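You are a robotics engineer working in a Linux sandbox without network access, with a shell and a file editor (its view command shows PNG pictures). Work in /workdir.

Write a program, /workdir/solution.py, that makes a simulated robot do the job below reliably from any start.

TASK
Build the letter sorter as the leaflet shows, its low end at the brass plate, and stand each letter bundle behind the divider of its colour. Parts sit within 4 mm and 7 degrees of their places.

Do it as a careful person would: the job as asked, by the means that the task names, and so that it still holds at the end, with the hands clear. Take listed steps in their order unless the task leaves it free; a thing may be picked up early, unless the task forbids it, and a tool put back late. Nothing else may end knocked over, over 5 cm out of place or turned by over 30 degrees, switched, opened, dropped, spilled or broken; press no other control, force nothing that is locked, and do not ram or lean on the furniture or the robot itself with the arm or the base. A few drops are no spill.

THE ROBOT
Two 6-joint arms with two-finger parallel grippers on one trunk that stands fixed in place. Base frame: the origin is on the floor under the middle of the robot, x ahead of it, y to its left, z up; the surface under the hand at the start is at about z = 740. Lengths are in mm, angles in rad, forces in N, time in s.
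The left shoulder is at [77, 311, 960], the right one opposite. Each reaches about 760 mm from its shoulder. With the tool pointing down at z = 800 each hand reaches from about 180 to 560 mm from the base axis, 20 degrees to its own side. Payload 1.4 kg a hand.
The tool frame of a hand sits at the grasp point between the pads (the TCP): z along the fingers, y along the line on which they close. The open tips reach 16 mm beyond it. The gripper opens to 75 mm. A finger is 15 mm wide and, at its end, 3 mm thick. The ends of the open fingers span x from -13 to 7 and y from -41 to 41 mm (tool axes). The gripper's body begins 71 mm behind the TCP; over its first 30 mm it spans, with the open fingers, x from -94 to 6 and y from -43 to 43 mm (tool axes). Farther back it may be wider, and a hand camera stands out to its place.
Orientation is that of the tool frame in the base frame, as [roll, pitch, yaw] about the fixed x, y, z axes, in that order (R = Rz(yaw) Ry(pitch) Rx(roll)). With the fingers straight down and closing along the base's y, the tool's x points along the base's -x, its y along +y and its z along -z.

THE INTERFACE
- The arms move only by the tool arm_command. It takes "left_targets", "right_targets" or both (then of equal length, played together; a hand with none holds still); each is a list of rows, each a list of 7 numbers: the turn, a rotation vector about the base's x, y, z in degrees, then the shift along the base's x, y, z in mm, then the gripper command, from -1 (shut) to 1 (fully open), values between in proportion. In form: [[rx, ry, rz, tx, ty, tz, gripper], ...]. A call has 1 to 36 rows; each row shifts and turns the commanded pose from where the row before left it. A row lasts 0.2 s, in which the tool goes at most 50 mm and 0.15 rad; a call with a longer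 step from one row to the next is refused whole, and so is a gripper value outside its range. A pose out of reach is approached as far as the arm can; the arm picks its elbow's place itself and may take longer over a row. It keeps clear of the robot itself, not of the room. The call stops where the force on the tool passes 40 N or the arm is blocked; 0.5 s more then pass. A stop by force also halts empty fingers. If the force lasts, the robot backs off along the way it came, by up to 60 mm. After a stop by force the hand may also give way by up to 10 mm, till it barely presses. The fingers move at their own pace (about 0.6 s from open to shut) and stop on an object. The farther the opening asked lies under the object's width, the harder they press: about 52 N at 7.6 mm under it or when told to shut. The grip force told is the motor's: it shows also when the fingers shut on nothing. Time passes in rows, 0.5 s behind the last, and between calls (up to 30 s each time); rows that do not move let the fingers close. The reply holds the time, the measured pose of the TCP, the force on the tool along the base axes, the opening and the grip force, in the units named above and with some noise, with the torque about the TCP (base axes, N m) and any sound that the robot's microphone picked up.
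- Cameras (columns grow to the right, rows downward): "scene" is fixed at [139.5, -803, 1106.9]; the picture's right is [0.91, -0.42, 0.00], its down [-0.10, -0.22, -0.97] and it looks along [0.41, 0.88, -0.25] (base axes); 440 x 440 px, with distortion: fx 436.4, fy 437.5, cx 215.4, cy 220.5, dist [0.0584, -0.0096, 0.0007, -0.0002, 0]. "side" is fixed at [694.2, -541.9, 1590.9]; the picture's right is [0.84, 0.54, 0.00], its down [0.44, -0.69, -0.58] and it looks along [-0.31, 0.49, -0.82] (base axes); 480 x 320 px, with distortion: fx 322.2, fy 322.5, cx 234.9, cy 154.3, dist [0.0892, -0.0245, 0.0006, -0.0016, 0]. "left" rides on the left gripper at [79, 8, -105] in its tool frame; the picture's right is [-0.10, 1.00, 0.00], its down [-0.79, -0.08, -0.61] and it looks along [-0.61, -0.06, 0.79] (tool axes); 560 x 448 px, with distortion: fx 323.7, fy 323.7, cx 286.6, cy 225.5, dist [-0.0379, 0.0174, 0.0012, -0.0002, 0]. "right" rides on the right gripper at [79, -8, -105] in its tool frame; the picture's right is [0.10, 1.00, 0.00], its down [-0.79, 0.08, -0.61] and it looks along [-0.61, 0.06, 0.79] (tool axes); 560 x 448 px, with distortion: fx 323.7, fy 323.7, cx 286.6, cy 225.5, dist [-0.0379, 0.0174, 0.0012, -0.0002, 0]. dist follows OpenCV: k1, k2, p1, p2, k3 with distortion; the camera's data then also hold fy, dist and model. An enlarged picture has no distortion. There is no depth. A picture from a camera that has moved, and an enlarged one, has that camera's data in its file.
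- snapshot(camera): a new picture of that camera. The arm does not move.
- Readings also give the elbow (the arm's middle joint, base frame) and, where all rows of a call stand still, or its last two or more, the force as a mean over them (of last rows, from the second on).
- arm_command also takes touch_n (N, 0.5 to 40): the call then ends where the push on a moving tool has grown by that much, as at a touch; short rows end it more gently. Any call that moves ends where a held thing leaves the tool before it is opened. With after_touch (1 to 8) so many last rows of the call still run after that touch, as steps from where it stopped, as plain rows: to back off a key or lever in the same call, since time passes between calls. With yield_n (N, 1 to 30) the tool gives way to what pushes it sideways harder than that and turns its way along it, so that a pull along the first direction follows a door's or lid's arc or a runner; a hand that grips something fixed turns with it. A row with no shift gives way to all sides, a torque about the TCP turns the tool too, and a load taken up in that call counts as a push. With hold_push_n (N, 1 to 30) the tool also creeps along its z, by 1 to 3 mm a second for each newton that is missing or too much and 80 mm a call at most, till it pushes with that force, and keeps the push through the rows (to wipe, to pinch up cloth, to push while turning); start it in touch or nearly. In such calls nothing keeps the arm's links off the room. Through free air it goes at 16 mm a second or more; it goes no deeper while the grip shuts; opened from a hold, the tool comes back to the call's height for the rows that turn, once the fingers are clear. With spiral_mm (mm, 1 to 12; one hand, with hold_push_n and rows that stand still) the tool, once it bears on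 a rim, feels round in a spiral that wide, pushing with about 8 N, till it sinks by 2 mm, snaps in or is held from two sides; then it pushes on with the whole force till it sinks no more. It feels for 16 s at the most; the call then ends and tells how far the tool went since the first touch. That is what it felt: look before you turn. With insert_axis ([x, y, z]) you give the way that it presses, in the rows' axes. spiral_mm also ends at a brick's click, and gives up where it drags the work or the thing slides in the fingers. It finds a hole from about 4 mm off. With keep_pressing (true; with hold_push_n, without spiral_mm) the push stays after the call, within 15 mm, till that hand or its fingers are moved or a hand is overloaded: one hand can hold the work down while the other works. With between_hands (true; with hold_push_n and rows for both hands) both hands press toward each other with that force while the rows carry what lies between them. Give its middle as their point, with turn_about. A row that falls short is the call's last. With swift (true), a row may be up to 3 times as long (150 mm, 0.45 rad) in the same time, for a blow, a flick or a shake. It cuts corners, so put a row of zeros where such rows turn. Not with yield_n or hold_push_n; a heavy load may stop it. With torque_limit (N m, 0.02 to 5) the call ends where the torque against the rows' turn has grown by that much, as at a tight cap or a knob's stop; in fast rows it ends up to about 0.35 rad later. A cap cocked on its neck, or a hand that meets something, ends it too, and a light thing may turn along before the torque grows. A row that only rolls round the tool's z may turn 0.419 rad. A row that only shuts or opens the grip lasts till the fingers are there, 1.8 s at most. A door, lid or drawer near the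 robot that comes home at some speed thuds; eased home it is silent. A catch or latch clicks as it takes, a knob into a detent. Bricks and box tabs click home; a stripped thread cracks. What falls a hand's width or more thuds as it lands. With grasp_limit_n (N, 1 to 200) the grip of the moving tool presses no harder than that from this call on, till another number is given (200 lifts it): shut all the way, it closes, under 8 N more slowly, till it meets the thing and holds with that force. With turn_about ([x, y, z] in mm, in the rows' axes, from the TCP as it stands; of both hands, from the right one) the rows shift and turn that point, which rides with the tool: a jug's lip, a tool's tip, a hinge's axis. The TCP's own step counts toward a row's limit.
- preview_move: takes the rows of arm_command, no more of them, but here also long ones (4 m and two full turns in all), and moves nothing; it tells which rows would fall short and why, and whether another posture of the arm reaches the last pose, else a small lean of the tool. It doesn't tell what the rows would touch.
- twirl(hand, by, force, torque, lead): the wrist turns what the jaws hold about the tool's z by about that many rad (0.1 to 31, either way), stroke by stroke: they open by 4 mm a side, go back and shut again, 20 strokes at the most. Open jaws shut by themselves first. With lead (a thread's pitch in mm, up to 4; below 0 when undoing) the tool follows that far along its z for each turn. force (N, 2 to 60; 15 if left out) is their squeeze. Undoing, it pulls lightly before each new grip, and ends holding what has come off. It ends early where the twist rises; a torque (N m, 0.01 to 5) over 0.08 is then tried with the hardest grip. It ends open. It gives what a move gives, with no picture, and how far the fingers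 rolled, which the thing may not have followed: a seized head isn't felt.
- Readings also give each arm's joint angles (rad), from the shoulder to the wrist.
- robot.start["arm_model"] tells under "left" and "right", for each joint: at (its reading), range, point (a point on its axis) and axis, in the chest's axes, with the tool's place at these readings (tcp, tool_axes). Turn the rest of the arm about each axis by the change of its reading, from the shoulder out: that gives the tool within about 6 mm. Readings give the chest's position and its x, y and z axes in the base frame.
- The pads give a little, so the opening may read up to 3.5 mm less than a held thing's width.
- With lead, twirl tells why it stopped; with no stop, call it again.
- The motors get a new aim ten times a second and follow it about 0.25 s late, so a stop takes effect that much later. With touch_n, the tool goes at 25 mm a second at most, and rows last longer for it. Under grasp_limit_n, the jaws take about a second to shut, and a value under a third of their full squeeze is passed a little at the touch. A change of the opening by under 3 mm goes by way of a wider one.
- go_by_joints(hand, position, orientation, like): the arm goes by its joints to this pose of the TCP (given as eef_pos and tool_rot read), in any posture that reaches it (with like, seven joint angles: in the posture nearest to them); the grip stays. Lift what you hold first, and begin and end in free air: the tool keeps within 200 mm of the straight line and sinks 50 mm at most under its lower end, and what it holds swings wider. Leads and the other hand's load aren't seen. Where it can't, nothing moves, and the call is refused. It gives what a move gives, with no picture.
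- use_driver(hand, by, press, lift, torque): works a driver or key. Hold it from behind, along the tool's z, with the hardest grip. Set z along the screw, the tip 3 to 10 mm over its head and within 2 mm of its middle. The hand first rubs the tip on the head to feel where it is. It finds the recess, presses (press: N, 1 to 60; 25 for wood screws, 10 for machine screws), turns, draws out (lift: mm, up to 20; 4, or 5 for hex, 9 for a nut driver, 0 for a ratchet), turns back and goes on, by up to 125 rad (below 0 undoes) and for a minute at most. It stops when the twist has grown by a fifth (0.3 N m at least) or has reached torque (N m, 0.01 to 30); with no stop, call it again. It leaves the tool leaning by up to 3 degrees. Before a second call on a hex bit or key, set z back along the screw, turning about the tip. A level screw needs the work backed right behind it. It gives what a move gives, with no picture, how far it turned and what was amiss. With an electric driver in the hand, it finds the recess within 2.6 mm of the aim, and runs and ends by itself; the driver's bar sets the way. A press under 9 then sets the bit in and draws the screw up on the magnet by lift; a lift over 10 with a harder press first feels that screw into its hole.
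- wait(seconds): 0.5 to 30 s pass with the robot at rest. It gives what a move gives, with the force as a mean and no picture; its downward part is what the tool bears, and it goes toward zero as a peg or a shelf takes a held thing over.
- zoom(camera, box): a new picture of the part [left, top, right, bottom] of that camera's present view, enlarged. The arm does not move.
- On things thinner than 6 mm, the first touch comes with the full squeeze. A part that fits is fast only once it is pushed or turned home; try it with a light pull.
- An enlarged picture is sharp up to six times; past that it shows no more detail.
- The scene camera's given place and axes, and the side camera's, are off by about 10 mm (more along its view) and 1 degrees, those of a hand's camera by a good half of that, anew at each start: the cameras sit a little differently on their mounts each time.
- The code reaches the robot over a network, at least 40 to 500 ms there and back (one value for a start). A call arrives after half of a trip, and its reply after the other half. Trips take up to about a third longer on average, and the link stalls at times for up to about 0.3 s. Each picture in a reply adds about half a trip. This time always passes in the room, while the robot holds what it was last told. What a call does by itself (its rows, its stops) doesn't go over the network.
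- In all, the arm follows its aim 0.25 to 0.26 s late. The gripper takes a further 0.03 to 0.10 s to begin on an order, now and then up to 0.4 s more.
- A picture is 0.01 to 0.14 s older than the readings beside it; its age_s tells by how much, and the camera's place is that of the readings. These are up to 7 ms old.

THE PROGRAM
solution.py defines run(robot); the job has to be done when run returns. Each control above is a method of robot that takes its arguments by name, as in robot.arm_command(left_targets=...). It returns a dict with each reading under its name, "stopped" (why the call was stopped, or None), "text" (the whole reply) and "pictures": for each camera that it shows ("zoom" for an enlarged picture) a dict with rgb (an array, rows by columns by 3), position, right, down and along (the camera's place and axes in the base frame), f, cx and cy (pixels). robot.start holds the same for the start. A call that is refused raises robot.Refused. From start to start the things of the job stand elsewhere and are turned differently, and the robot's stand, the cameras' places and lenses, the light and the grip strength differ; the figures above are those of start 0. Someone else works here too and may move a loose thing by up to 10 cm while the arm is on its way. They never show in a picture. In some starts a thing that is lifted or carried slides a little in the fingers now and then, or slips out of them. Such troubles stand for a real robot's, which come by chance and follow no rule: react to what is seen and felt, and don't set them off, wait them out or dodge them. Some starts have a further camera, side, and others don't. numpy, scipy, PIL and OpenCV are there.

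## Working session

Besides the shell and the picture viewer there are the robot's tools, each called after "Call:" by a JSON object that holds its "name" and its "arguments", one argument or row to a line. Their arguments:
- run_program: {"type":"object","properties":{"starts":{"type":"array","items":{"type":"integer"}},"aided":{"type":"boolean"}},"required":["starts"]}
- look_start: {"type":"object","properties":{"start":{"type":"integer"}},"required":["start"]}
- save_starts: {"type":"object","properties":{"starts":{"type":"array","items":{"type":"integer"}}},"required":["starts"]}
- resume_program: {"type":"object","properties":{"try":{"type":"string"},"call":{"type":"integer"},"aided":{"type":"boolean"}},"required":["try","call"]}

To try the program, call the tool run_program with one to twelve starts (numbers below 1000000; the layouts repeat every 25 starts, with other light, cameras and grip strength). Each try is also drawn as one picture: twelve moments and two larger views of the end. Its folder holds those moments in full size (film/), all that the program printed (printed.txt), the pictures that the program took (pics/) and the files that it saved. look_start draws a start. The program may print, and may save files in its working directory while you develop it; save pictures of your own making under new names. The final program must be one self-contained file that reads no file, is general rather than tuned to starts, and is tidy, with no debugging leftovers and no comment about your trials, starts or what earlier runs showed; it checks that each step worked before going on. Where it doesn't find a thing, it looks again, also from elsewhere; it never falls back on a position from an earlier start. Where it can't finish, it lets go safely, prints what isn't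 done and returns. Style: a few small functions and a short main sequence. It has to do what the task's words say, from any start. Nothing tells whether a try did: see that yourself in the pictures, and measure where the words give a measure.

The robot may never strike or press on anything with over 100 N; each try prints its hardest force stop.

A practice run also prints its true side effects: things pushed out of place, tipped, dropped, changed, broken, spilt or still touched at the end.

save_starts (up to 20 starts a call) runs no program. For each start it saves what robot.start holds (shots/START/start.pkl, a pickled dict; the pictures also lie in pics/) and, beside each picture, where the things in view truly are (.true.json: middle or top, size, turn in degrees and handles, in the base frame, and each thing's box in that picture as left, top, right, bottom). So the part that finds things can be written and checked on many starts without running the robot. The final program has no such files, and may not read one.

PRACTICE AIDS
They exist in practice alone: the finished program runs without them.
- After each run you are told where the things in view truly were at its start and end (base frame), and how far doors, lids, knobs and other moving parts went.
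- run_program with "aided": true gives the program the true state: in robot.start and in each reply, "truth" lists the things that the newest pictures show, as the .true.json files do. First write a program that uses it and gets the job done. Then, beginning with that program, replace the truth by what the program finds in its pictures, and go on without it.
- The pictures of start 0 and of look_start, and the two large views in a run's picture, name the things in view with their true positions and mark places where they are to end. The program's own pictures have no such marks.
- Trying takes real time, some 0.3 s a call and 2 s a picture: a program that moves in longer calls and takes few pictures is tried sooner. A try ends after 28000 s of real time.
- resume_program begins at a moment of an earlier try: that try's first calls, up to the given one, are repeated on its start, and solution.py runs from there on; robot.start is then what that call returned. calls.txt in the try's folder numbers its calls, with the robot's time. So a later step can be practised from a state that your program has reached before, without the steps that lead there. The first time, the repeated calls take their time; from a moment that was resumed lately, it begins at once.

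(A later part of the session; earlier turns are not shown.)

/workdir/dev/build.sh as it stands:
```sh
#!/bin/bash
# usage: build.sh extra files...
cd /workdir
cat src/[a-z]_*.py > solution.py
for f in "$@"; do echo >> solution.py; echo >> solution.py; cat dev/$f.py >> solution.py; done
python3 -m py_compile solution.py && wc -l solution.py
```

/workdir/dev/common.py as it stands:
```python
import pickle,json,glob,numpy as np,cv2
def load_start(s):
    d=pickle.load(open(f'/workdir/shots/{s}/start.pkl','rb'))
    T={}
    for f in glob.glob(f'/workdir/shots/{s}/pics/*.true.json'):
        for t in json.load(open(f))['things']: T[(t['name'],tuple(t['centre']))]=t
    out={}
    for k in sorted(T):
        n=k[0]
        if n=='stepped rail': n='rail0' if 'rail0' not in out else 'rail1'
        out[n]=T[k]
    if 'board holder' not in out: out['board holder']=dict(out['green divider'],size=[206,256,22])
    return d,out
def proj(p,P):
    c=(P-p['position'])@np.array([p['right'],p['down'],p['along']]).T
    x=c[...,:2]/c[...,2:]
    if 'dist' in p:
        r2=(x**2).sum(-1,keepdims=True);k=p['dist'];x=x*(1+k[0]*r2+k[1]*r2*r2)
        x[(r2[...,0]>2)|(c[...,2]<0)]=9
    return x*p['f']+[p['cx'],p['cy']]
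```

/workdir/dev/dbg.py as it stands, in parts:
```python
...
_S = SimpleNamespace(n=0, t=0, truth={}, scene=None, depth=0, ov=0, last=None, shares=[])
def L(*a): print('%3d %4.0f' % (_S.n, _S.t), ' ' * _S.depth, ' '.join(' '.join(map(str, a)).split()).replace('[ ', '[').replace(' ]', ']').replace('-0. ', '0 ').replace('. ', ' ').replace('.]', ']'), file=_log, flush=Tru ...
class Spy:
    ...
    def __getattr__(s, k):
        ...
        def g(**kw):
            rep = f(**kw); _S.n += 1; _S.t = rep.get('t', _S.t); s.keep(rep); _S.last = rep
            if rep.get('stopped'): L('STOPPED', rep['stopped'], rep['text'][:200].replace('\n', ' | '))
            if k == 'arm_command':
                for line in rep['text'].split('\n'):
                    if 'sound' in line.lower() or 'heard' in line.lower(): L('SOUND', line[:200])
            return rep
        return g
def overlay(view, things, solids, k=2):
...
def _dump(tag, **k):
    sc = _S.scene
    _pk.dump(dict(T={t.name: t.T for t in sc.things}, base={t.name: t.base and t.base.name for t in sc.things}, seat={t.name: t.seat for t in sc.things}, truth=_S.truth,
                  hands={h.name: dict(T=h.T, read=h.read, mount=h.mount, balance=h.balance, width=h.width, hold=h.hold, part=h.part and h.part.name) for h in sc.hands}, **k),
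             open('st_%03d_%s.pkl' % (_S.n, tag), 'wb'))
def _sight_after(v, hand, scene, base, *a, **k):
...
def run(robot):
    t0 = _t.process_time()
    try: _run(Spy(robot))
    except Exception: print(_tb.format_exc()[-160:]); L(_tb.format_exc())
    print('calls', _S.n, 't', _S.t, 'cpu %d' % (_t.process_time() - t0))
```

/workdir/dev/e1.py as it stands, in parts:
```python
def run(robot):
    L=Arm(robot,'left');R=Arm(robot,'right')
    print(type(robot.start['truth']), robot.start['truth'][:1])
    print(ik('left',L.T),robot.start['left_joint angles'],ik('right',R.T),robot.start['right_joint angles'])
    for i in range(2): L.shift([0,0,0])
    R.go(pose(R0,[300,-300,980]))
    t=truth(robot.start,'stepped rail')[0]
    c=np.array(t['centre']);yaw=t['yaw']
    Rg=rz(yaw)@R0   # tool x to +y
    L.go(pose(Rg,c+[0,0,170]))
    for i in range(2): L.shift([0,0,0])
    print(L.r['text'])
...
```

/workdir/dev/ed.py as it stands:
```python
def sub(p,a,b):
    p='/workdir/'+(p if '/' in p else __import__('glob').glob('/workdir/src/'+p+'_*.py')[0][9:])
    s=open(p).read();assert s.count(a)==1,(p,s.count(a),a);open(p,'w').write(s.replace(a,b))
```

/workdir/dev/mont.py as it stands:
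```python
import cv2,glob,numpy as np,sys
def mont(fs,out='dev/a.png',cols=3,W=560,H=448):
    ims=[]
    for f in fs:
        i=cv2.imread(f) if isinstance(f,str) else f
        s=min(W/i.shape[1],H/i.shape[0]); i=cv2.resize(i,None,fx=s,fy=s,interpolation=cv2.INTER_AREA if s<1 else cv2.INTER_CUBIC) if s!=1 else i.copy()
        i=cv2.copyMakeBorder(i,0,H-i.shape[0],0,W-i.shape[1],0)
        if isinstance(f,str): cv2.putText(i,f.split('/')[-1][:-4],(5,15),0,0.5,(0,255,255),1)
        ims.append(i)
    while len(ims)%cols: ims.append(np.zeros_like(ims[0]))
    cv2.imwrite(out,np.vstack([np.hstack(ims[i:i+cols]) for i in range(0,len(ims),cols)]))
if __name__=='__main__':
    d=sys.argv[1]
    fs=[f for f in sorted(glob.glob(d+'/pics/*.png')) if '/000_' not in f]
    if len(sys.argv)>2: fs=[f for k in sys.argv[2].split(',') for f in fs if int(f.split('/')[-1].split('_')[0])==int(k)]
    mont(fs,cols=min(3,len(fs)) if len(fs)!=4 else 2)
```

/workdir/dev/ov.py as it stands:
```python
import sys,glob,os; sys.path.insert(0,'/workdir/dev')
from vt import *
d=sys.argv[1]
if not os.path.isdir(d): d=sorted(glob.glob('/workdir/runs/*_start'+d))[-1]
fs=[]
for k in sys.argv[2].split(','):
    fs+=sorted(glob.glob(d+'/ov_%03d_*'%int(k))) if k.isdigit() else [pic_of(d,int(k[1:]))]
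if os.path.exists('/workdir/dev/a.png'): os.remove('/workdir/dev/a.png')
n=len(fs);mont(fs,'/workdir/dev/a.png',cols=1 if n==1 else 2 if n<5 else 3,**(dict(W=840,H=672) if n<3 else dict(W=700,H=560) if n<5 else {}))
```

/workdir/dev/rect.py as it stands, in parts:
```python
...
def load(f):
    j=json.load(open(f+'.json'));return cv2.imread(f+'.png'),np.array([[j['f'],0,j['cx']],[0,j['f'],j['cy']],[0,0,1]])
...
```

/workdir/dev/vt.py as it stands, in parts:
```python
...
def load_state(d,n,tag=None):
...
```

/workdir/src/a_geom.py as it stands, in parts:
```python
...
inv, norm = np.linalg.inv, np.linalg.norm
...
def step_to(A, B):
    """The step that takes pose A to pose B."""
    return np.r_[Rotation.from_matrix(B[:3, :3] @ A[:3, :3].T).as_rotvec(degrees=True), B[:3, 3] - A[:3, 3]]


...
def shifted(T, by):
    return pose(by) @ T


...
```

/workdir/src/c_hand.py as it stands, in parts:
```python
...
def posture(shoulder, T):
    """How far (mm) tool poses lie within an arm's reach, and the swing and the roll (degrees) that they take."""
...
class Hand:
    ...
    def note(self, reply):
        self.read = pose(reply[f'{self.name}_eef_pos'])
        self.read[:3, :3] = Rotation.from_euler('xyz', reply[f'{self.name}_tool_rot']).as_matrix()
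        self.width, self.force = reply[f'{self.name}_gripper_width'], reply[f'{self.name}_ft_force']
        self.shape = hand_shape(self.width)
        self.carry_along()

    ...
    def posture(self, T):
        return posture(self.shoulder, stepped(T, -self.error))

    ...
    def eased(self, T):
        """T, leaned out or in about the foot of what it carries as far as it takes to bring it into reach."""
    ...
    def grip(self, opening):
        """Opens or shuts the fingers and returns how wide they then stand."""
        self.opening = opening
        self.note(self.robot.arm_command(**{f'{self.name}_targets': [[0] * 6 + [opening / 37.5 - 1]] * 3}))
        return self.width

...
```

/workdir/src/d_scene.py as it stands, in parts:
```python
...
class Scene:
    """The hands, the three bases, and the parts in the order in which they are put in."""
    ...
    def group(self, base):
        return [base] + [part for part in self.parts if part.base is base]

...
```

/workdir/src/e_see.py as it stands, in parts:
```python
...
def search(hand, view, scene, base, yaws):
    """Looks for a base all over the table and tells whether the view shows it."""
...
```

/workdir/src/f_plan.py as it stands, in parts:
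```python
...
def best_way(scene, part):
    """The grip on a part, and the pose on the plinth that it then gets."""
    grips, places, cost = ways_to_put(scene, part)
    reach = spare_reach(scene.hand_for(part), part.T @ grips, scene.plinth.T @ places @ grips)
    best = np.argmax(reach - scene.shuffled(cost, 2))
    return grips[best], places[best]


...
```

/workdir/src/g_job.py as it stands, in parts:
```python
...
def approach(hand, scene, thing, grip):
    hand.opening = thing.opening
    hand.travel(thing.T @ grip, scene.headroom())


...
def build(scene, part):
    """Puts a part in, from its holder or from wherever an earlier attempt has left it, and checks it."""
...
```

View /workdir/runs/014_start0/film.png

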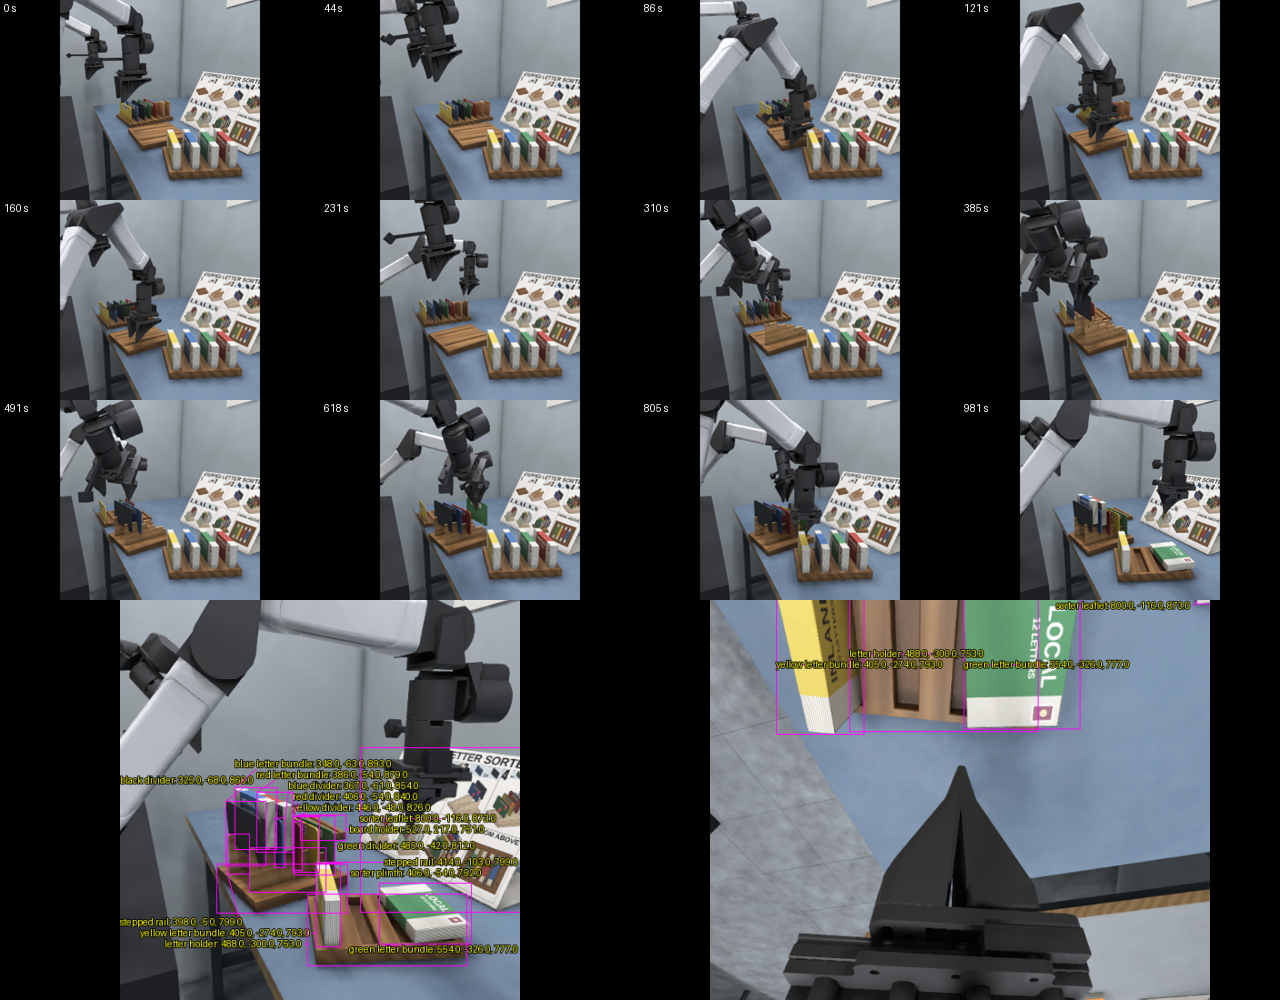

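```bash
cd /workdir; grep -n "build green bundle" -A20 runs/014_start0/log.txt | cut -c1-250; grep -h STOPPED runs/014_start{0,12}/log.txt | cut -c1-600; tail -5 runs/014_start0/calls.txt; tail -3 runs/014_start12/calls.txt; for s in 0 1 2 12; do echo == $s; grep " watch " runs/014_start$s/log.txt | awk -F'hold' '{print $2}' | cut -d']' -f1 | tr -d '[' | awk '{z=$6; if (z<-2.5||z>2.5||$2>2.5||$2<-2.5) printf "%s/%s ", $2, z}'; echo; done
```

```text
491:407  944  build green bundle
492-409  958   follow r 36 -> [509.2 -356.9 987.5] lag [-0.2 0.2 -0.5 -1 0.6 -0.5] F [-2 0 -1]
493-410  961   follow l 4 -> [260.3 135.7 1011.9] lag [0.1 -0.3 0.3 2.4 -0.5 1.4] F [0 0 0]
494-410  961   take right green bundle x 44 lean 0
495-411  961    sight r letter 0.95 (9 9 9) e [-0.8 -0.2 -2.8 2.1 -6.6 1] err [1.7 -4.5] -0.7
496-412  966    follow r 7 -> [500.1 -354.3 867.1] lag [0.1 0 -0.2 2.2 -1.6 -1] F [0 0 0]
497-413  966    sight r letter 0.91 (8 9 9) e [-0.8 -0.1 -2.8 1.9 -6.6 0.1] err [1.3 -2.1] -0.4
498-414  968    follow r 2 -> [503.3 -354.3 865] lag [0.2 -0.3 -0.1 1.7 -1 -0.3] F [0 0 -0]
499-415  968    sight r letter 0.94 (9 9 9) e [-1 -0.4 -2.8 2.7 -7 0.2] err [3.1 -3.2] -0.6
500-416  971    follow r 3 -> [504.1 -353.9 824.2] lag [0 -0.1 0 1.7 -1.7 -0.6] F [1 1 0]
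501-417  973    grip r 0 -> 21.5
502-417  973   take width 21.5 off [-0.3 0.3 0.1 -0.4 -0.3 0.3]
503-418  976   follow r 2 -> [503.9 -354.8 845.7] lag [0 -0.2 0 1.9 -0.8 2.9] F [1 0 -1]
504-419  976   sight l plinth 0.83 (8 6 8 9 9 9 4 8 6 9) e [1.3 -0.6 -2.2 4.8 -1.3 -3] err [6.4 -4.4] -0.1
505-419  976   put green bundle
506-420  981    STOPPED stopped in row 8 (right hand): the held thing left the tool; the commanded pose is now the measured one t: 981.0 | left_eef_pos: [255.0, 136.8, 1014.6] | left_tool_rot: [-3.004, 0.801, 2.599] | left_ft_force: [-0.1, -0.3, -1.1
507-420  981    !! follow the right hand was stopped: stopped in row 8 (right hand): the held thing left the tool; the commanded pose is now the measured one
508-420  981    !! put the right hand was stopped: stopped in row 8 (right hand): the held thing left the tool; the commanded pose is now the measured one
509-420  981   !! build the right hand was stopped: stopped in row 8 (right hand): the held thing left the tool; the commanded pose is now the measured one
510-420  981  recover
511-420  981   !! recover a part has been dropped
420  981    STOPPED stopped in row 8 (right hand): the held thing left the tool; the commanded pose is now the measured one t: 981.0 | left_eef_pos: [255.0, 136.8, 1014.6] | left_tool_rot: [-3.004, 0.801, 2.599] | left_ft_force: [-0.1, -0.3, -1.1] | left_ft_torque: [-0.01, -0.01, 0.04] | left_gripper_width: 74.8 | left_gripper_force:
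136  300    STOPPED stopped in row 10 (left hand): the held thing left the tool; the commanded pose is now the measured one t: 299.5 | left_eef_pos: [537.4, 136.8, 950.3] | left_tool_rot: [3.062, 0.496, 1.463] | left_ft_force: [1.7, -0.8, 0.4] | left_ft_torque: [0.01, 0.07, 0.01] | left_gripper_width: 0.0 | left_gripper_force: 39.2 | le
416 971.4 s arm_command
417 973.2 s arm_command
418 975.6 s arm_command
419 976.0 s zoom
420 981.0 s arm_command
134 296.1 s arm_command
135 296.3 s zoom
136 299.5 s arm_command
== 0
-4.1/-6.1 -4.1/-5.6 -4.4/-6.1 -4.1/-5.6 -4.3/-6.6 -3.9/-5.2 
== 1
/ -3.9/-3.4 -4/-3.5 -4/-3.6 -4/-3.4 -4/-3.6 -4/-3.6 -4/-3.5 -4/-3.5 
== 2
-0.4/-6.5 -0.4/-6.2 -0.4/-6.1 0.3/-5.1 16.1/-23.5 16.2/-23.5 16.2/-23.3 16.4/-22.7 -0.6/-2.6 -0.4/-2.6 -0.6/-2.8 -0.7/-2.9 -0.8/-2.6 19.7/-6.6 19.6/-6.3 19.4/-6.5 19.9/-5.2 -0.4/-10.2 
== 12
0.2/-4.3 0.3/-4.2 0.3/-4.3 0.2/-4.3 0.3/-4.4 0.2/-4.4 0/-4.5 29.5/-11.9 29.5/-11.9 29.5/-12.2 29.5/-12.4 29.4/-12.4 
```

```bash
cd /workdir; grep -n "slide\|!!\|^.\{9\} build\|square\|table_front\|SOUND" runs/014_start1/log.txt | cut -c1-150; echo; grep -n "put red bundle" -A30 runs/014_start2/log.txt | cut -c1-150 | tail -16
```

```text
11: 10   30  square_up [1.9 -5.7 -4.5 -0.1 2.7 3.9] [-1.7 3 -3.1 0.1 -2.7 -3.4] err [-1.1 5.2] 179.6
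15: 13   34  table_front 286.6983554605429
22: 17   48  build first rail
23: 17   48   plinth_slide [0 0 -10 -110 15 0]
24: 17   48   slide plinth [0 0 -10 -110 15 0]
48: 37   90   slide dragged [-107.2 14.5 0]
49: 37   90   plinth_slide None
50: 37   90   slide board holder [0 0 0 -80 0 0]
70: 53  130   slide dragged [-72.3 3.2 0]
97: 76  166    !! put the first rail has not gone in
98: 76  166   !! build the first rail has not gone in
100: 76  166  build first rail
101: 76  166   plinth_slide None
122: 94  198  build second rail
152:119  237  build black divider
184:146  282  build blue divider
214:171  324  build red divider
244:196  370  build green divider
274:221  416  build yellow divider
275:221  416   slide board holder [0 0 0 70 0 0]
300:242  453   slide dragged [4.2 0.7 0]
330:267  497  build red bundle
331:267  497   slide letter holder [0 0 0 -40 0 0]
348:280  524   slide dragged [-29.7 0.8 0]
384:312  583  build blue bundle
389:315  594    !! sight the letter holder is not where it was
390:315  594    !! take the letter holder is not where it was
391:315  594   !! build the letter holder is not where it was
397:319  604  build blue bundle
398:319  604   plinth_slide None
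431:347  662  build green bundle
457:370  712    !! sight the plinth is not where it was
458:370  712    !! watch the plinth is not where it was
459:370  712    !! put the plinth is not where it was
460:370  712   !! build the plinth is not where it was
466:374  721  build green bundle
467:374  721   plinth_slide None
491:395  780  build yellow bundle
492:395  780   slide letter holder [0 0 0 30 0 0]
515:414  813   slide dragged [6.7 -2.3 0]
552:447  879    !! put the yellow bundle has not gone in
553:447  879   !! build the yellow bundle has not gone in
555:447  879  build yellow bundle
556:447  879   plinth_slide None

524-418  908    watch 0.90 0.88 off [0.1 -0.1 0.1 -0.1 0.7 13.7] hold [-0.4 0 0.1 -0.5 -0.4 -1.2] err [-0.5 -0.7 -0.3] yaw 0.1 tilt 0
525-419  912    follow r 1 -> [468.6 -30.5 911] lag [-0.3 0.3 -0.4 -0.9 -1.3 -3.3] F [1 1 4]
526-420  912    sight l plinth 0.92 (9 8 7 5 9 9 9 9) e [-0.7 -3.1 -2.1 -0.7 -1.1 6.9] err [4.7 1.4] -0.5
527-421  912    watch 0.89 0.87 off [-0.4 -0.3 0.1 0.6 -1 0.3] hold [-0.5 -0.2 0.1 -0.4 -0.4 -1.4] err [0 -0.3 0.3] yaw 0.1 tilt 0
528-421  912    let_go
529-422  916     follow r 1 -> [470.4 -28.1 912.7] lag [-0.1 0.2 -0.1 -0.9 -1.1 -1] F [1 -1 -1]
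530-423  918     grip r 26 -> 26.3
531-424  920     follow r 3 -> [472 -26.5 969.3] lag [-0.6 0.7 -0.2 -2.5 -2.7 -3.6] F [0 0 -1]
532-425  920   sight l plinth 0.91 (8 8 8 6 9 9 9 9 8) e [-0.7 -3.1 -2.1 -0.7 -1.1 7] err [4.9 1.6] -0.6
533-425  920   !! build the red bundle has not stayed in its place
534-425  920  recover
535-425  920  build red bundle
536-425  920   plinth_slide None
537-425  920   !! build there is no room to grip the red bundle
538-425  920  recover
539-425  920  build red bundle
```

```bash
cd /workdir; sed -n '431,490p' runs/014_start1/log.txt | grep -v "sight l plinth" | cut -c1-160; sed -n '445,470p' runs/014_start1/log.txt | grep "sight l plinth" | cut -c1-160; python3 dev/ov.py runs/014_start1 p367,370,376,389
```

```text
347  662  build green bundle
348  671   follow r 18 -> [552.9 -329.5 991] lag [-1.1 5.4 -0.2 -24.7 -4.5 -3] F [2 0 0]
349  673   follow l 6 -> [221.6 200.2 994.4] lag [0.1 0.4 0.2 0 -0.1 -0.7] F [0 0 -1]
349  673   take right green bundle x 22 lean 0
350  673    sight r letter 0.91 (8 9 9) e [0.5 3.4 -6.8 -5.2 -23.1 -7.5] err [-0.7 -14.8] -3.4
351  678    follow r 8 -> [509.1 -323.5 864.9] lag [0.4 -5.2 0.5 22.3 2.3 0.7] F [-1 0 0]
352  678    sight r letter 0.86 (7 9 9) e [-0.9 3.2 -6.9 -4.9 -25.6 0.2] err [-0.2 -21] -3.3
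353  680    follow r 3 -> [530.7 -327.2 864.5] lag [0.8 -5.4 0.5 23 2.8 2.2] F [2 0 0]
354  680    sight r letter 0.85 (7 9 9) e [-0.5 3.7 -6.9 -5.8 -24.9 -2.3] err [-0.6 -20.6] -3.5
355  682    follow r 2 -> [531 -326.1 825.4] lag [0.5 -5.4 0.4 23.5 2.3 0.7] F [-1 0 -1]
356  683    grip r 0 -> 21.5
356  683   take width 21.5 off [0 -0.1 -0.1 1.1 0.1 -1.5]
357  685   follow r 2 -> [532.3 -325.4 848.2] lag [0.6 -5.5 0.3 22.2 1.6 2.9] F [-1 0 -1]
358  685   put green bundle
359  690    follow r 27 -> [531.3 -325.1 931.1] lag [6.5 -8.1 26 -212.8 309 121.5] F [-2 0 -2]
361  690    watch 0.90 0.89 off [2.1 0.1 -25.9 335.4 171.8 47.2] hold [0.5 -0.3 -0.1 0.1 0.4 -2.1] err [0.8 0.5 1.2] yaw 0.1 tilt 2
363  700    follow r 20 -> [362.9 -86.4 957.7] lag [4.5 -0.6 6.6 -37 78 8] F [6 -1 1]
365  700    watch 0.89 0.79 off [2.4 -4.9 -6.3 93.4 61.3 74.1] hold [0.6 -0.4 -0.1 0.3 0.7 -2.1] err [1.1 0.9 -0.1] yaw 0.6 tilt 6
366  706    follow r 7 -> [358 -40.7 963.5] lag [6.6 2.3 10.2 -66 113.2 8.8] F [5 -1 1]
368  706    watch 0.85 0.68 off [2 -1.7 -0.9 47.9 60.4 74.3] hold [0.7 -0.3 -0.2 0.1 0.8 -2.2] err [4.8 4.8 -3.8] yaw 1.0 tilt 4
369  712    follow r 5 -> [327.7 -21.5 960.3] lag [7.2 0.7 10.3 -88.7 141.2 12.4] F [4 1 0]
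370  712    lost 0.15 err [19.5 -19.4] -2.0
370  712    !! sight the plinth is not where it was
370  712    !! watch the plinth is not where it was
370  712    !! put the plinth is not where it was
370  712   !! build the plinth is not where it was
370  712  recover
371  717   follow l 8 -> [266.4 172.5 1037.1] lag [0.1 0.1 0.5 -0.1 1 1.5] F [0 -1 -1]
372  720   follow r 21 -> [402.4 -169.7 1011.3] lag [13.7 -1.6 -75.5 -138.2 -6.6 43] F [2 2 -0]
373  721   follow l 3 -> [266.3 173.1 1038.2] lag [0 -0.3 -0.4 0 0.4 0.4] F [-1 1 -0]
374  721   search plinth True [330.7 41.8] -89 err [-13.3 -8.2] -0.7 shares 0.68 0.68 0.68 0.70 0.04 0.03
374  721  build green bundle
374  721   plinth_slide None
375  742   follow l 10 -> [200.5 219.2 992.2] lag [-0.1 0.2 -0.6 -1.4 -0.4 -0.6] F [1 0 1]
376  742   put green bundle
377  748    follow r 14 -> [252.9 -4.5 1055.2] lag [0.4 -1.1 -0.4 4.3 0.2 -1.3] F [0 -2 -3]
379  748    watch 0.87 0.72 off [4.6 8.9 1.4 -0.1 -6.7 179.9] hold [0.4 -0.3 -0.2 0.2 0.5 -2] err [0.5 5.1 3.2] yaw -0.2 tilt 10
380  755    follow r 6 -> [262.4 3.9 962.2] lag [0.8 -0.7 0.2 4 3.9 1.1] F [1 1 -0]
382  755    watch 0.88 0.72 off [-0.1 -1.2 -0.3 5.7 -5.6 80.3] hold [0.5 -0.3 -0.3 0.3 0.6 -2] err [0.2 2.7 2.3] yaw -0.3 tilt 1
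383  760    follow r 2 -> [267.7 7.5 963.9] lag [1.1 -0.5 0.2 3.9 4.2 1.3] F [1 1 0]
385  760    watch 0.87 0.72 off [0 -0.3 0 0.9 0.3 79.4] hold [0.6 -0.4 -0.3 0.4 0.7 -2.1] err [-0.1 3.3 2.4] yaw 0.0 tilt 1
386  766    follow r 4 -> [267.7 7.2 899.3] lag [1.1 -0.4 0.1 3.6 4.5 -0.2] F [0 1 -0]
388  766    watch 0.83 0.71 off [0.2 -0.1 0.2 0.7 -0.7 15.4] hold [0.5 -0.3 -0.2 0.3 0.5 -1.9] err [-0.2 1.2 2.4] yaw 0.2 tilt 1
389  772    follow r 1 -> [267.8 6.6 882.9] lag [1 -0.5 0.2 4.1 5.6 -2.3] F [1 3 10]
391  772    watch 0.81 0.72 off [0.1 0 0 1.2 -0.8 0.1] hold [0.4 -0.3 -0.2 0.3 0.4 -1.9] err [-0.7 1.2 2.1] yaw -0.0 tilt 1
391  772    let_go
392  776     follow r 1 -> [264.5 6.7 884.5] lag [0.3 0.2 -0.2 1.5 1.6 -0.5] F [0 2 1]
393  778     grip r 26 -> 26.7
394  780     follow r 3 -> [262 4.7 937.6] lag [0.9 -0.4 0.2 4 3.6 0.4] F [0 0 -1]
360  690    sight l plinth 0.90 (8 8 6 5 8 9 9 9 8 8) e [3.3 -6.8 -5.7 0.1 -4.2 3.4] err [-12.5 -18.4] -4.0
364  700    sight l plinth 0.72 (9 7 7 3 1 9 9 9 0 4) e [3.4 -6.9 -5.7 0.1 -4.2 2.9] err [-12.4 -17.9] -4.1
367  706    sight l plinth 0.63 (4 6 6 3 1 8 9 9 0 3) e [4.2 -5.5 -5.8 -0.5 -3.7 7] err [-18.5 -11.4] -4.0
376  742   sight l plinth 0.63 (5 6 6 3 2 7 8 8 1 7) e [4.4 -4.9 -5.8 -2.6 -6.3 5.1] err [-18.4 -19.5] -2.9
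```

View /workdir/dev/a.png

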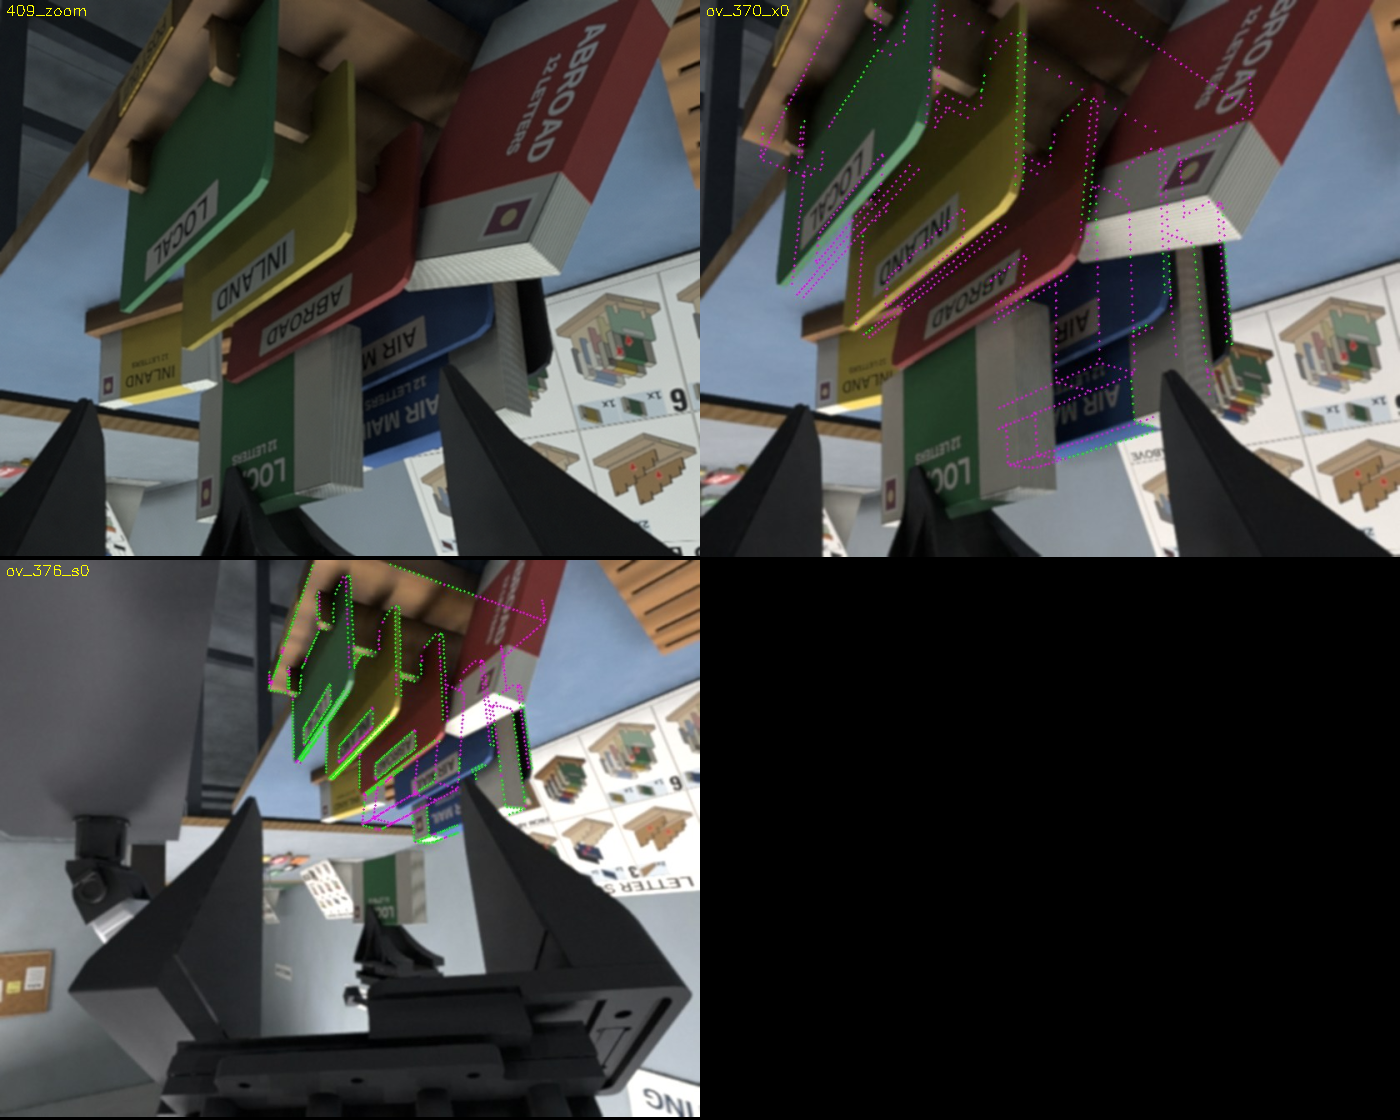

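```bash
cd /workdir/dev; cat > r6.py <<'E'
from vt import *
for n in (350,354,361):
    sc,vs,S,by=load_state('../runs/014_start1',n);h=sc.hands[1]
    print(n,h.read[:3,3],posture(h.shoulder,h.read),h.error,'tilt',np.degrees(np.arccos(-h.read[2,2])))
sc,vs,S,by=load_state('../runs/014_start1',354);h=sc.hands[1];p=by['green bundle']
T0=shifted(h.T,-16*Z);h.part=p;h.hold=inv(shifted(h.T,-39*Z))@p.T
for up in range(0,220,20):
    T=h.eased(shifted(T0,up*Z));print(up,T[:3,3],np.array(h.posture(T)),np.degrees(np.arccos(-T[2,2])))
E
python3 r6.py; python3 -c "
from common import *
d,T=load_start(1)
print(d['arm_model']['right']['range']); print(d['arm_model']['right']['point'], d['arm_model']['right']['at'])"; grep -h " follow " ../runs/01[34]_*/log.txt | python3 -c "
import sys,re
for l in sys.stdin:
    m=re.search(r'lag \[(.*?)\]',l);v=list(map(float,m.group(1).split()))
    n=int(re.search(r'follow . (\d+)',l).group(1))
    if n>8 and max(map(abs,v[3:]))>6: print(l.strip()[:130])
"
```

```text
350 [ 560.97 -300.69 1001.63] (3.8623478812758663, 3.6867320604118965, 69.64702427700938) [  0.5    3.43  -6.84  -5.23 -23.1   -7.48] tilt 17.101139796432076
354 [ 535.49 -300.15  864.34] (31.171410032867755, 4.78908525913187, 68.64888887656097) [ -0.52   3.73  -6.87  -5.85 -24.92  -2.27] tilt 3.0152331123387683
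361 [ 537.13 -298.6   933.86] (10.703751401775037, 4.87731117595862, 68.26478870026803) [ -0.45   3.06  -7.01 -38.02 -32.23  -2.91] tilt 4.816102701016112
0 [ 529.64 -325.07  846.07] [35.78  4.79 68.65] 0.7504156107156805
20 [ 529.64 -325.07  866.07] [29.94  4.79 68.65] 0.7504156107156805
40 [ 529.64 -325.07  886.07] [23.36  4.79 68.65] 0.7504156107156805
60 [ 529.64 -325.07  906.07] [16.06  4.79 68.65] 0.7504156107156805
80 [ 529.64 -325.07  926.07] [ 7.2   4.79 68.65] 0.7504156107156805
100 [ 527.68 -325.05  946.51] [ 0.97  4.8  68.63] 0.7505052667970983
120 [ 524.42 -325.02  967.55] [ 3.75  4.81 68.59] 3.250151032120435
140 [ 519.28 -324.97  988.91] [16.95  4.84 68.53] 7.250092249469529
160 [ 516.74 -324.94 1009.45] [14.01  4.85 68.5 ] 9.250081876743275
180 [ 514.23 -324.91 1029.89] [ 8.08  4.86 68.46] 11.250075166856561
200 [ 511.76 -324.89 1050.24] [ 0.76  4.88 68.42] 13.25007046107198
[[-2.58309, 3.01942], [-1.53589, 2.05949], [0.0, 0.0], [0.03491, 3.05433], [-1.53589, 1.53589], [0.03491, 3.10669], [-2.05949, 2.05949]]
[[60.0, -300.0, -40.9], [78.1, -308.5, 0.0], [78.1, -308.5, 0.0], [100.1, -318.8, 262.9], [327.6, -425.7, 242.2], [363.4, -442.6, 168.2], [327.6, -426.1, 132.9]] [-0.43947, 0.09198, 0.0, 1.80101, 1.24739, 1.57813, -0.4379]Traceback (most recent call last):
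  File "<string>", line 4, in <module>
    m=re.search(r'lag \[(.*?)\]',l);v=list(map(float,m.group(1).split()))
                                                     ^^^^^^^
AttributeError: 'NoneType' object has no attribute 'group'
```

```bash
cd /workdir; cat > /tmp/e3.py <<'E'
import sys; sys.path.insert(0,'/workdir/dev')
from ed import sub
sub('dev/dbg.py',"truth=_S.truth,\n","truth=_S.truth,\n                  place={t.name: t.place for t in sc.things}, dragged={t.name: t.dragged for t in sc.things}, front=sc.front, arranged=sc.arranged,\n")
sub('dev/dbg.py',"hands={h.name: dict(T=h.T,","hands={h.name: dict(opening=h.opening, given_mount=h.given_mount, lens={k: v for k, v in h.lens.items() if k != 'rgb'}, T=h.T,")
sub('dev/dbg.py',"            if k == 'arm_command':\n","""            if k == 'arm_command':
                first = rep['text'].split('\\n')[0]
                if not first.startswith('t:') and not rep.get('stopped'): L('TEXT', first[:300], [np.round(v, 2).tolist() for kk, v in rep.items() if 'joint' in kk], list(kw))
""")
E
python3 /tmp/e3.py; cat > dev/mkres.py <<'E'
"""usage: mkres.py rundir call [snippet]: builds a solution that restores the scene of that call and goes on"""
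import sys,glob,pickle,base64,subprocess,numpy as np
sys.path.insert(0,'/workdir/dev')
from common import load_start
d,n=sys.argv[1],int(sys.argv[2])
f=[f for f in sorted(glob.glob(d+'/st_*.pkl'),key=lambda f:int(f.split('/')[-1].split('_')[1])) if int(f.split('/')[-1].split('_')[1])<=n][-1];print(f)
S=pickle.load(open(f,'rb'));S.pop('truth')
if 'place' not in S:
    st,_=load_start(int(d.rstrip('/').split('start')[-1]));S['start']={k:v for k,v in st.items() if k!='pictures'}
    S['start']['pictures']={h:{k:v for k,v in st['pictures'][h].items() if k!='rgb'} for h in ('left','right')}
body=open(sys.argv[3]).read() if len(sys.argv)>3 else 'def resumed(robot, scene):\n    work(robot, scene)\n'
open('/workdir/dev/res.py','w').write('''import base64 as _b64
_STATE = _pk.loads(_b64.b64decode(%r))
def _restore(robot):
    S = _STATE; now = robot.start
    blank = np.zeros((448, 560, 3), np.uint8)
    if 'start' in S: robot.start = dict(S['start'], pictures={h: dict(p, rgb=blank) for h, p in S['start']['pictures'].items()})
    else: robot.start = dict(now, pictures={h: dict(H['lens'], rgb=blank) for h, H in S['hands'].items()})
    if 'left_eef_pos' not in robot.start: robot.start.update(now := robot.wait(seconds=.5), pictures=robot.start['pictures'])
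    sc = Scene(robot); by = {t.name: t for t in sc.things}
    if 'left_eef_pos' not in now: now = robot.wait(seconds=.5)
    for t in sc.things:
        t.T, t.base, t.seat = S['T'][t.name], by.get(S['base'][t.name]), S['seat'][t.name]
        t.place = S['place'][t.name] if 'place' in S else t.seat if t.base is sc.plinth else t.place
        t.dragged = S.get('dragged', {}).get(t.name, np.zeros(3))
    sc.front, sc.arranged = S.get('front', 290), S.get('arranged', sc.plinth.T)
    for h in sc.hands:
        H = S['hands'][h.name]
        h.mount, h.balance, h.hold, h.part = H['mount'], H['balance'], H['hold'], by.get(H['part'])
        h.given_mount, h.error = H.get('given_mount', h.given_mount), step_to(H['read'], H['T'])
        h.opening = H.get('opening', 0 if h.part else H['width']); h.note(now); h.aim = h.read
        if h.part: _S.hold0 = h.hold
    return sc
%s
def _run(robot):
    _S.n = %d
    resumed(robot, _restore(robot))
'''%(base64.b64encode(pickle.dumps(S)).decode(),body,n))
subprocess.run(['/workdir/dev/build.sh','dbg','res'])
E
cat > /tmp/s1.py <<'E'
def resumed(robot, scene):
    part = scene.parts[9]; hand = scene.hands[1]
    grip, part.place = best_way(scene, part)
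    f = robot.r.arm_command
    def spy(**kw):
        print(np.array(kw['right_targets']).round(1)[:, :6].tolist()); r = f(**kw); print(r['text'][:200].replace('\n', '|'), r['right_joint angles'], r['right_eef_pos']); return r
    robot.r = SimpleNamespace(arm_command=spy, wait=robot.r.wait, zoom=robot.r.zoom)
    approach(hand, scene, part, grip)
    print(hand.read[:3, 3], posture(hand.shoulder, hand.read), grip[:3, 3])
E
python3 dev/mkres.py runs/014_start1 347 /tmp/s1.py
```

```text
1331 solution.py
runs/014_start1/st_347_s.pkl
```

Call:
{"name": "resume_program", "arguments": {
  "try": "014_start1",
  "call": 347,
  "aided": true
}}

```text
start 1: the program ran to its end; ended at 667 s after 1 calls; force stops 0; side effects: none; picture: runs/015_start1/film.png
truly, at the start (base frame, mm): sorter plinth middle [506.0, 22.0, 752.0], turned -76.0 degrees; stepped rail middle [584.0, 269.0, 797.0], turned -105.0 degrees; stepped rail middle [619.0, 259.0, 797.0], turned -105.0 degrees; green divider middle [512.0, 288.0, 794.0], turned -105.0 degrees; yellow divider middle [405.0, 318.0, 794.0], turned -105.0 degrees; red divider middle [548.0, 279.0, 794.0], turned -105.0 degrees; blue divider middle [441.0, 308.0, 794.0], turned -105.0 degrees; black divider middle [477.0, 298.0, 794.0], turned -105.0 degrees; green letter bundle middle [570.0, -282.0, 793.0], turned -109.0 degrees; yellow letter bundle middle [460.0, -244.0, 793.0], turned -109.0 degrees; red letter bundle middle [625.0, -301.0, 793.0], turned -109.0 degrees; blue letter bundle middle [515.0, -263.0, 793.0], turned -109.0 degrees; letter holder middle [542.0, -273.0, 753.0], turned -109.0 degrees; board holder middle [512.0, 288.0, 751.0], turned -105.0 degrees
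truly, at the end (base frame, mm): sorter plinth middle [399.0, 39.0, 752.0], turned -84.0 degrees; stepped rail middle [404.0, -11.0, 799.0], turned 6.0 degrees; stepped rail middle [394.0, 89.0, 799.0], turned 6.0 degrees; green divider middle [319.0, 30.0, 812.0], turned -84.0 degrees; yellow divider middle [359.0, 35.0, 826.0], turned -84.0 degrees; red divider middle [399.0, 39.0, 840.0], turned -84.0 degrees; blue divider middle [439.0, 43.0, 854.0], turned -84.0 degrees; black divider middle [478.0, 46.0, 868.0], turned 96.0 degrees; green letter bundle middle [543.0, -282.0, 793.0], turned -110.0 degrees; yellow letter bundle middle [432.0, -246.0, 793.0], turned -110.0 degrees; red letter bundle middle [421.0, 44.0, 879.0], turned -85.0 degrees; blue letter bundle middle [462.0, 50.0, 893.0], turned -85.0 degrees; letter holder middle [514.0, -272.0, 753.0], turned -110.0 degrees; board holder middle [502.0, 291.0, 751.0], turned -105.0 degrees; sorter leaflet middle [823.0, -34.0, 873.0], turned -98.0 degrees
[[0.0, -0.0, -0.0, 0.0, 0.0, 0.0], [0.0, 0.0, 0.0, 0.0, 0.0, 9.6], [0.0, 0.0, 0.0, 0.0, 0.0, 0.0], [-3.3, -0.0, -1.9, 4.9, -21.5, -8.0], [-3.3, 0.0, -1.9, 4.9, -21.5, 0.0], [-3.3, 0.1, -1.9, 4.9, -21.5, 0.8], [-3.3, 0.1, -1.9, 4.9, -21.5, 0.7], [-3.3, 0.2, -1.9, 4.9, -21.5, 0.7], [-3.3, 0.2, -1.9, 4.9, -21.5, 0.6], [-3.3, 0.3, -1.9, 4.9, -21.5, 0.5], [-3.3, 0.3, -1.9, 4.9, -21.5, 0.4], [-3.3, 0.4, -1.9, 4.9, -21.5, 0.3], [-3.3, 0.5, -1.9, 4.9, -21.5, 0.3], [-3.2, 0.0, -1.9, 4.8, -21.5, -0.2], [-3.0, -0.9, -2.0, 4.5, -21.5, 1.0], [-3.1, -0.4, -2.0, 4.6, -21.4, 0.9], [-3.1, -0.8, -2.1, 4.5, -21.4, 1.2], [-3.2, -0.7, -2.2, 4.5, -21.4, 1.2], [0.0, 0.0, 0.0, 0.0, 0.0, 0.0]]
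t: 666.9|left_eef_pos: [306.8, 164.0, 1000.5]|left_tool_rot: [-2.88, 0.772, 2.745]|left_ft_force: [0.5, -0.2, -0.3]|left_ft_torque: [-0.02, 0.01, 0.02]|left_gripper_width: 75.1|left_gripper_force: 0.0 [0.061, 0.789, 0.0, 0.648, 1.429, 1.531, -1.223] [555.0, -304.8, 1001.5]
[ 555.  -304.8 1001.5] (5.323845762042936, 3.4287802433121466, 70.10803422879053) [22.  0. 76.]
calls 348 t 666.9 cpu 1
```

```bash
cd /workdir; sed -n '419,433p' runs/014_start1/log.txt | cut -c1-150; sed -n '346,360p' runs/014_start1/calls.txt | tr '\n' ';'; echo; grep -H " follow . [0-9]" runs/01[34]_*/log.txt | python3 -c "
import sys,re
for l in sys.stdin:
    m=re.search(r'lag \[(.*?)\]',l);v=list(map(float,m.group(1).split()))
    n=int(re.search(r'follow . (\d+)',l).group(1))
    if n>8 and max(map(abs,v[3:]))>6: print(l.strip()[5:140])
"
```

```text
337  648    watch 0.90 0.87 off [0.4 0.2 0.4 -0.8 2.7 15.8] hold [-0.2 -0.1 0.2 -0.5 -0.8 0.1] err [-0.1 0 -0.2] yaw 0.4 tilt 0
338  651    follow r 2 -> [453.9 -16.9 936.4] lag [0.3 -0.4 0.1 -1.9 0 1.5] F [2 0 -0]
339  651    sight l plinth 0.92 (5 7 0 5 9 9 9 9 8) e [2.6 -6.8 -5.6 0.1 -4.5 7.9] err [-7.8 -10.6] -4.8
340  651    watch 0.91 0.87 off [0 0.2 0.2 -0.1 -1 13.4] hold [-0.2 -0.1 0.3 -0.7 -0.8 0.2] err [-0.1 -0.4 0.4] yaw 1.2 tilt 0
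341  655    follow r 1 -> [453.8 -14.5 922.7] lag [-0.5 -0.4 -0.2 -1.6 -1.9 -1.4] F [0 -1 3]
342  655    sight l plinth 0.92 (5 7 0 5 9 9 9 9 8) e [2.5 -6.9 -5.6 0.1 -4.6 7.5] err [-7.6 -9.5] -4.8
343  655    watch 0.91 0.88 off [0.2 0.9 0 -1.7 0.5 1] hold [-0.2 -0.6 0.3 -0.5 -0.8 -0.3] err [0.8 -0.2 -0] yaw -0.0 tilt 1
343  655    let_go
344  659     follow r 1 -> [455.5 -14.4 924] lag [0 -0.2 0.2 -1.6 0.4 0.1] F [-1 0 -0]
345  660     grip r 26 -> 26.5
346  662     follow r 3 -> [456.3 -11.3 978.8] lag [-0.5 -0.2 -0.2 -2.4 -2.7 -0.7] F [0 -1 -1]
347  662   sight l plinth 0.90 (5 7 0 5 9 9 9 9 8 8) e [2.7 -7 -5.6 0.2 -4.5 7.9] err [-6.9 -10.1] -4.9
347  662  build green bundle
348  671   follow r 18 -> [552.9 -329.5 991] lag [-1.1 5.4 -0.2 -24.7 -4.5 -3] F [2 0 0]
349  673   follow l 6 -> [221.6 200.2 994.4] lag [0.1 0.4 0.2 0 -0.1 -0.7] F [0 0 -1]
346 662.1 s arm_command;347 662.2 s zoom;348 670.9 s arm_command;349 673.0 s arm_command;350 673.1 s zoom;351 677.6 s arm_command;352 677.7 s zoom;353 679.5 s arm_command;354 679.6 s zoom;355 682.0 s arm_command;356 683.4 s arm_command;357 685.4 s arm_command;358 685.5 s zoom;359 689.6 s arm_command;360 689.7 s zoom;
013_start0/log.txt: 56  148   follow r 18 -> [257.9 -180.5 1029.6] lag [0.6 -2.7 -1.1 12.2 4.7 8.2] F [0 -1 -2]
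013_start2/log.txt:307  562    follow l 18 -> [517.5 11.9 941.2] lag [6.3 8 0.9 20.8 -30.2 2.3] F [3 -1 -0]
013_start2/log.txt:336  598    follow l 9 -> [520.7 1.5 945.4] lag [7.3 9.1 0.6 13.1 -18 -6.5] F [3 0 -0]
013_start23/log.txt:363  650   follow r 35 -> [536 -371.9 960] lag [-0.5 3.4 0.1 13.5 0.3 6.7] F [0 0 -0]
013_start3/log.txt:508  903    follow r 10 -> [398.9 -260 987.7] lag [0.3 2.8 0.1 -12 -0.3 2.4] F [0 1 0]
013_start4/log.txt: 89  161   follow l 13 -> [547.2 235.2 890.3] lag [-0.5 -2.7 0.8 10.9 -2.4 6.1] F [-2 1 -0]
013_start4/log.txt:334  588    follow r 9 -> [375.6 -330.4 957.5] lag [0.2 -3.6 -0.3 14.6 0 6.6] F [0 0 0]
014_start1/log.txt:348  671   follow r 18 -> [552.9 -329.5 991] lag [-1.1 5.4 -0.2 -24.7 -4.5 -3] F [2 0 0]
014_start1/log.txt:359  690    follow r 27 -> [531.3 -325.1 931.1] lag [6.5 -8.1 26 -212.8 309 121.5] F [-2 0 -2]
014_start1/log.txt:363  700    follow r 20 -> [362.9 -86.4 957.7] lag [4.5 -0.6 6.6 -37 78 8] F [6 -1 1]
014_start1/log.txt:372  720   follow r 21 -> [402.4 -169.7 1011.3] lag [13.7 -1.6 -75.5 -138.2 -6.6 43] F [2 2 -0]
014_start1/log.txt:466  926  follow l 9 -> [253.9 185 1030.1] lag [3.4 9.3 11.8 12.4 -11.5 8.5] F [-1 0 -0]
```

```bash
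cd /workdir; cat > solution.py <<'E'
def run(robot):
    s = robot.start
    print(s['text'][:150].replace('\n', '|'), s['right_joint angles'], s['right_eef_pos'], s['right_tool_rot'], [k for k in s if not k.startswith(('left', 'right_'))])
    print([l for l in s['text'].split('\n') if not l.startswith(('left_', 'right_', 'chest', 't:'))])
    s = robot.wait(seconds=2); print(s['right_joint angles'], s['right_eef_pos'])
E
```

```text
(no output)
```

Call:
{"name": "resume_program", "arguments": {
  "try": "014_start1",
  "call": 359
}}

```text
start 1: the program ran to its end; ended at 691 s after 1 calls; force stops 0; side effects: ls letters0 is still touched; picture: runs/016_start1/film.png
truly, at the start (base frame, mm): sorter plinth middle [506.0, 22.0, 752.0], turned -76.0 degrees; stepped rail middle [584.0, 269.0, 797.0], turned -105.0 degrees; stepped rail middle [619.0, 259.0, 797.0], turned -105.0 degrees; green divider middle [512.0, 288.0, 794.0], turned -105.0 degrees; yellow divider middle [405.0, 318.0, 794.0], turned -105.0 degrees; red divider middle [548.0, 279.0, 794.0], turned -105.0 degrees; blue divider middle [441.0, 308.0, 794.0], turned -105.0 degrees; black divider middle [477.0, 298.0, 794.0], turned -105.0 degrees; green letter bundle middle [570.0, -282.0, 793.0], turned -109.0 degrees; yellow letter bundle middle [460.0, -244.0, 793.0], turned -109.0 degrees; red letter bundle middle [625.0, -301.0, 793.0], turned -109.0 degrees; blue letter bundle middle [515.0, -263.0, 793.0], turned -109.0 degrees; letter holder middle [542.0, -273.0, 753.0], turned -109.0 degrees; board holder middle [512.0, 288.0, 751.0], turned -105.0 degrees
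truly, at the end (base frame, mm): sorter plinth middle [399.0, 39.0, 752.0], turned -84.0 degrees; stepped rail middle [404.0, -11.0, 799.0], turned 6.0 degrees; stepped rail middle [394.0, 89.0, 799.0], turned 6.0 degrees; green divider middle [319.0, 30.0, 812.0], turned -84.0 degrees; yellow divider middle [359.0, 35.0, 826.0], turned -84.0 degrees; red divider middle [399.0, 39.0, 840.0], turned -84.0 degrees; blue divider middle [439.0, 43.0, 854.0], turned -84.0 degrees; black divider middle [478.0, 46.0, 868.0], turned 96.0 degrees; green letter bundle middle [542.0, -281.0, 898.0], turned -110.0 degrees; yellow letter bundle middle [432.0, -246.0, 793.0], turned -110.0 degrees; red letter bundle middle [421.0, 44.0, 879.0], turned -85.0 degrees; blue letter bundle middle [462.0, 50.0, 893.0], turned -85.0 degrees; letter holder middle [514.0, -272.0, 753.0], turned -110.0 degrees; board holder middle [502.0, 291.0, 751.0], turned -105.0 degrees; sorter leaflet middle [823.0, -34.0, 873.0], turned -98.0 degrees
t: 688.0|left_eef_pos: [221.8, 204.4, 986.8]|left_tool_rot: [-2.894, 0.705, 2.479]|left_ft_force: [-0.5, 0.1, -0.7]|left_ft_torque: [0.03, -0.05, 0.0] [0.084, 0.88, 0.0, 0.745, 1.436, 1.562, -1.194] [535.8, -299.9, 933.4] [-3.07, 0.037, -1.864] ['stopped', 'text', 't', 'right hand out of reach, approached as far as the arm can', "right joints allow a turn about the tool's z of", 'chest position', 'chest axes', 'pictures', 'arm_model']
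['right hand out of reach, approached as far as the arm can: row 6 (row 6: joint 4 at its end (1 is at the shoulder); short by 12.0 mm and 0.0 rad)', "right joints allow a turn about the tool's z of: [0.0, -0.698]"]
[0.082, 0.878, 0.0, 0.749, 1.438, 1.564, -1.194] [535.0, -300.6, 933.2]
```

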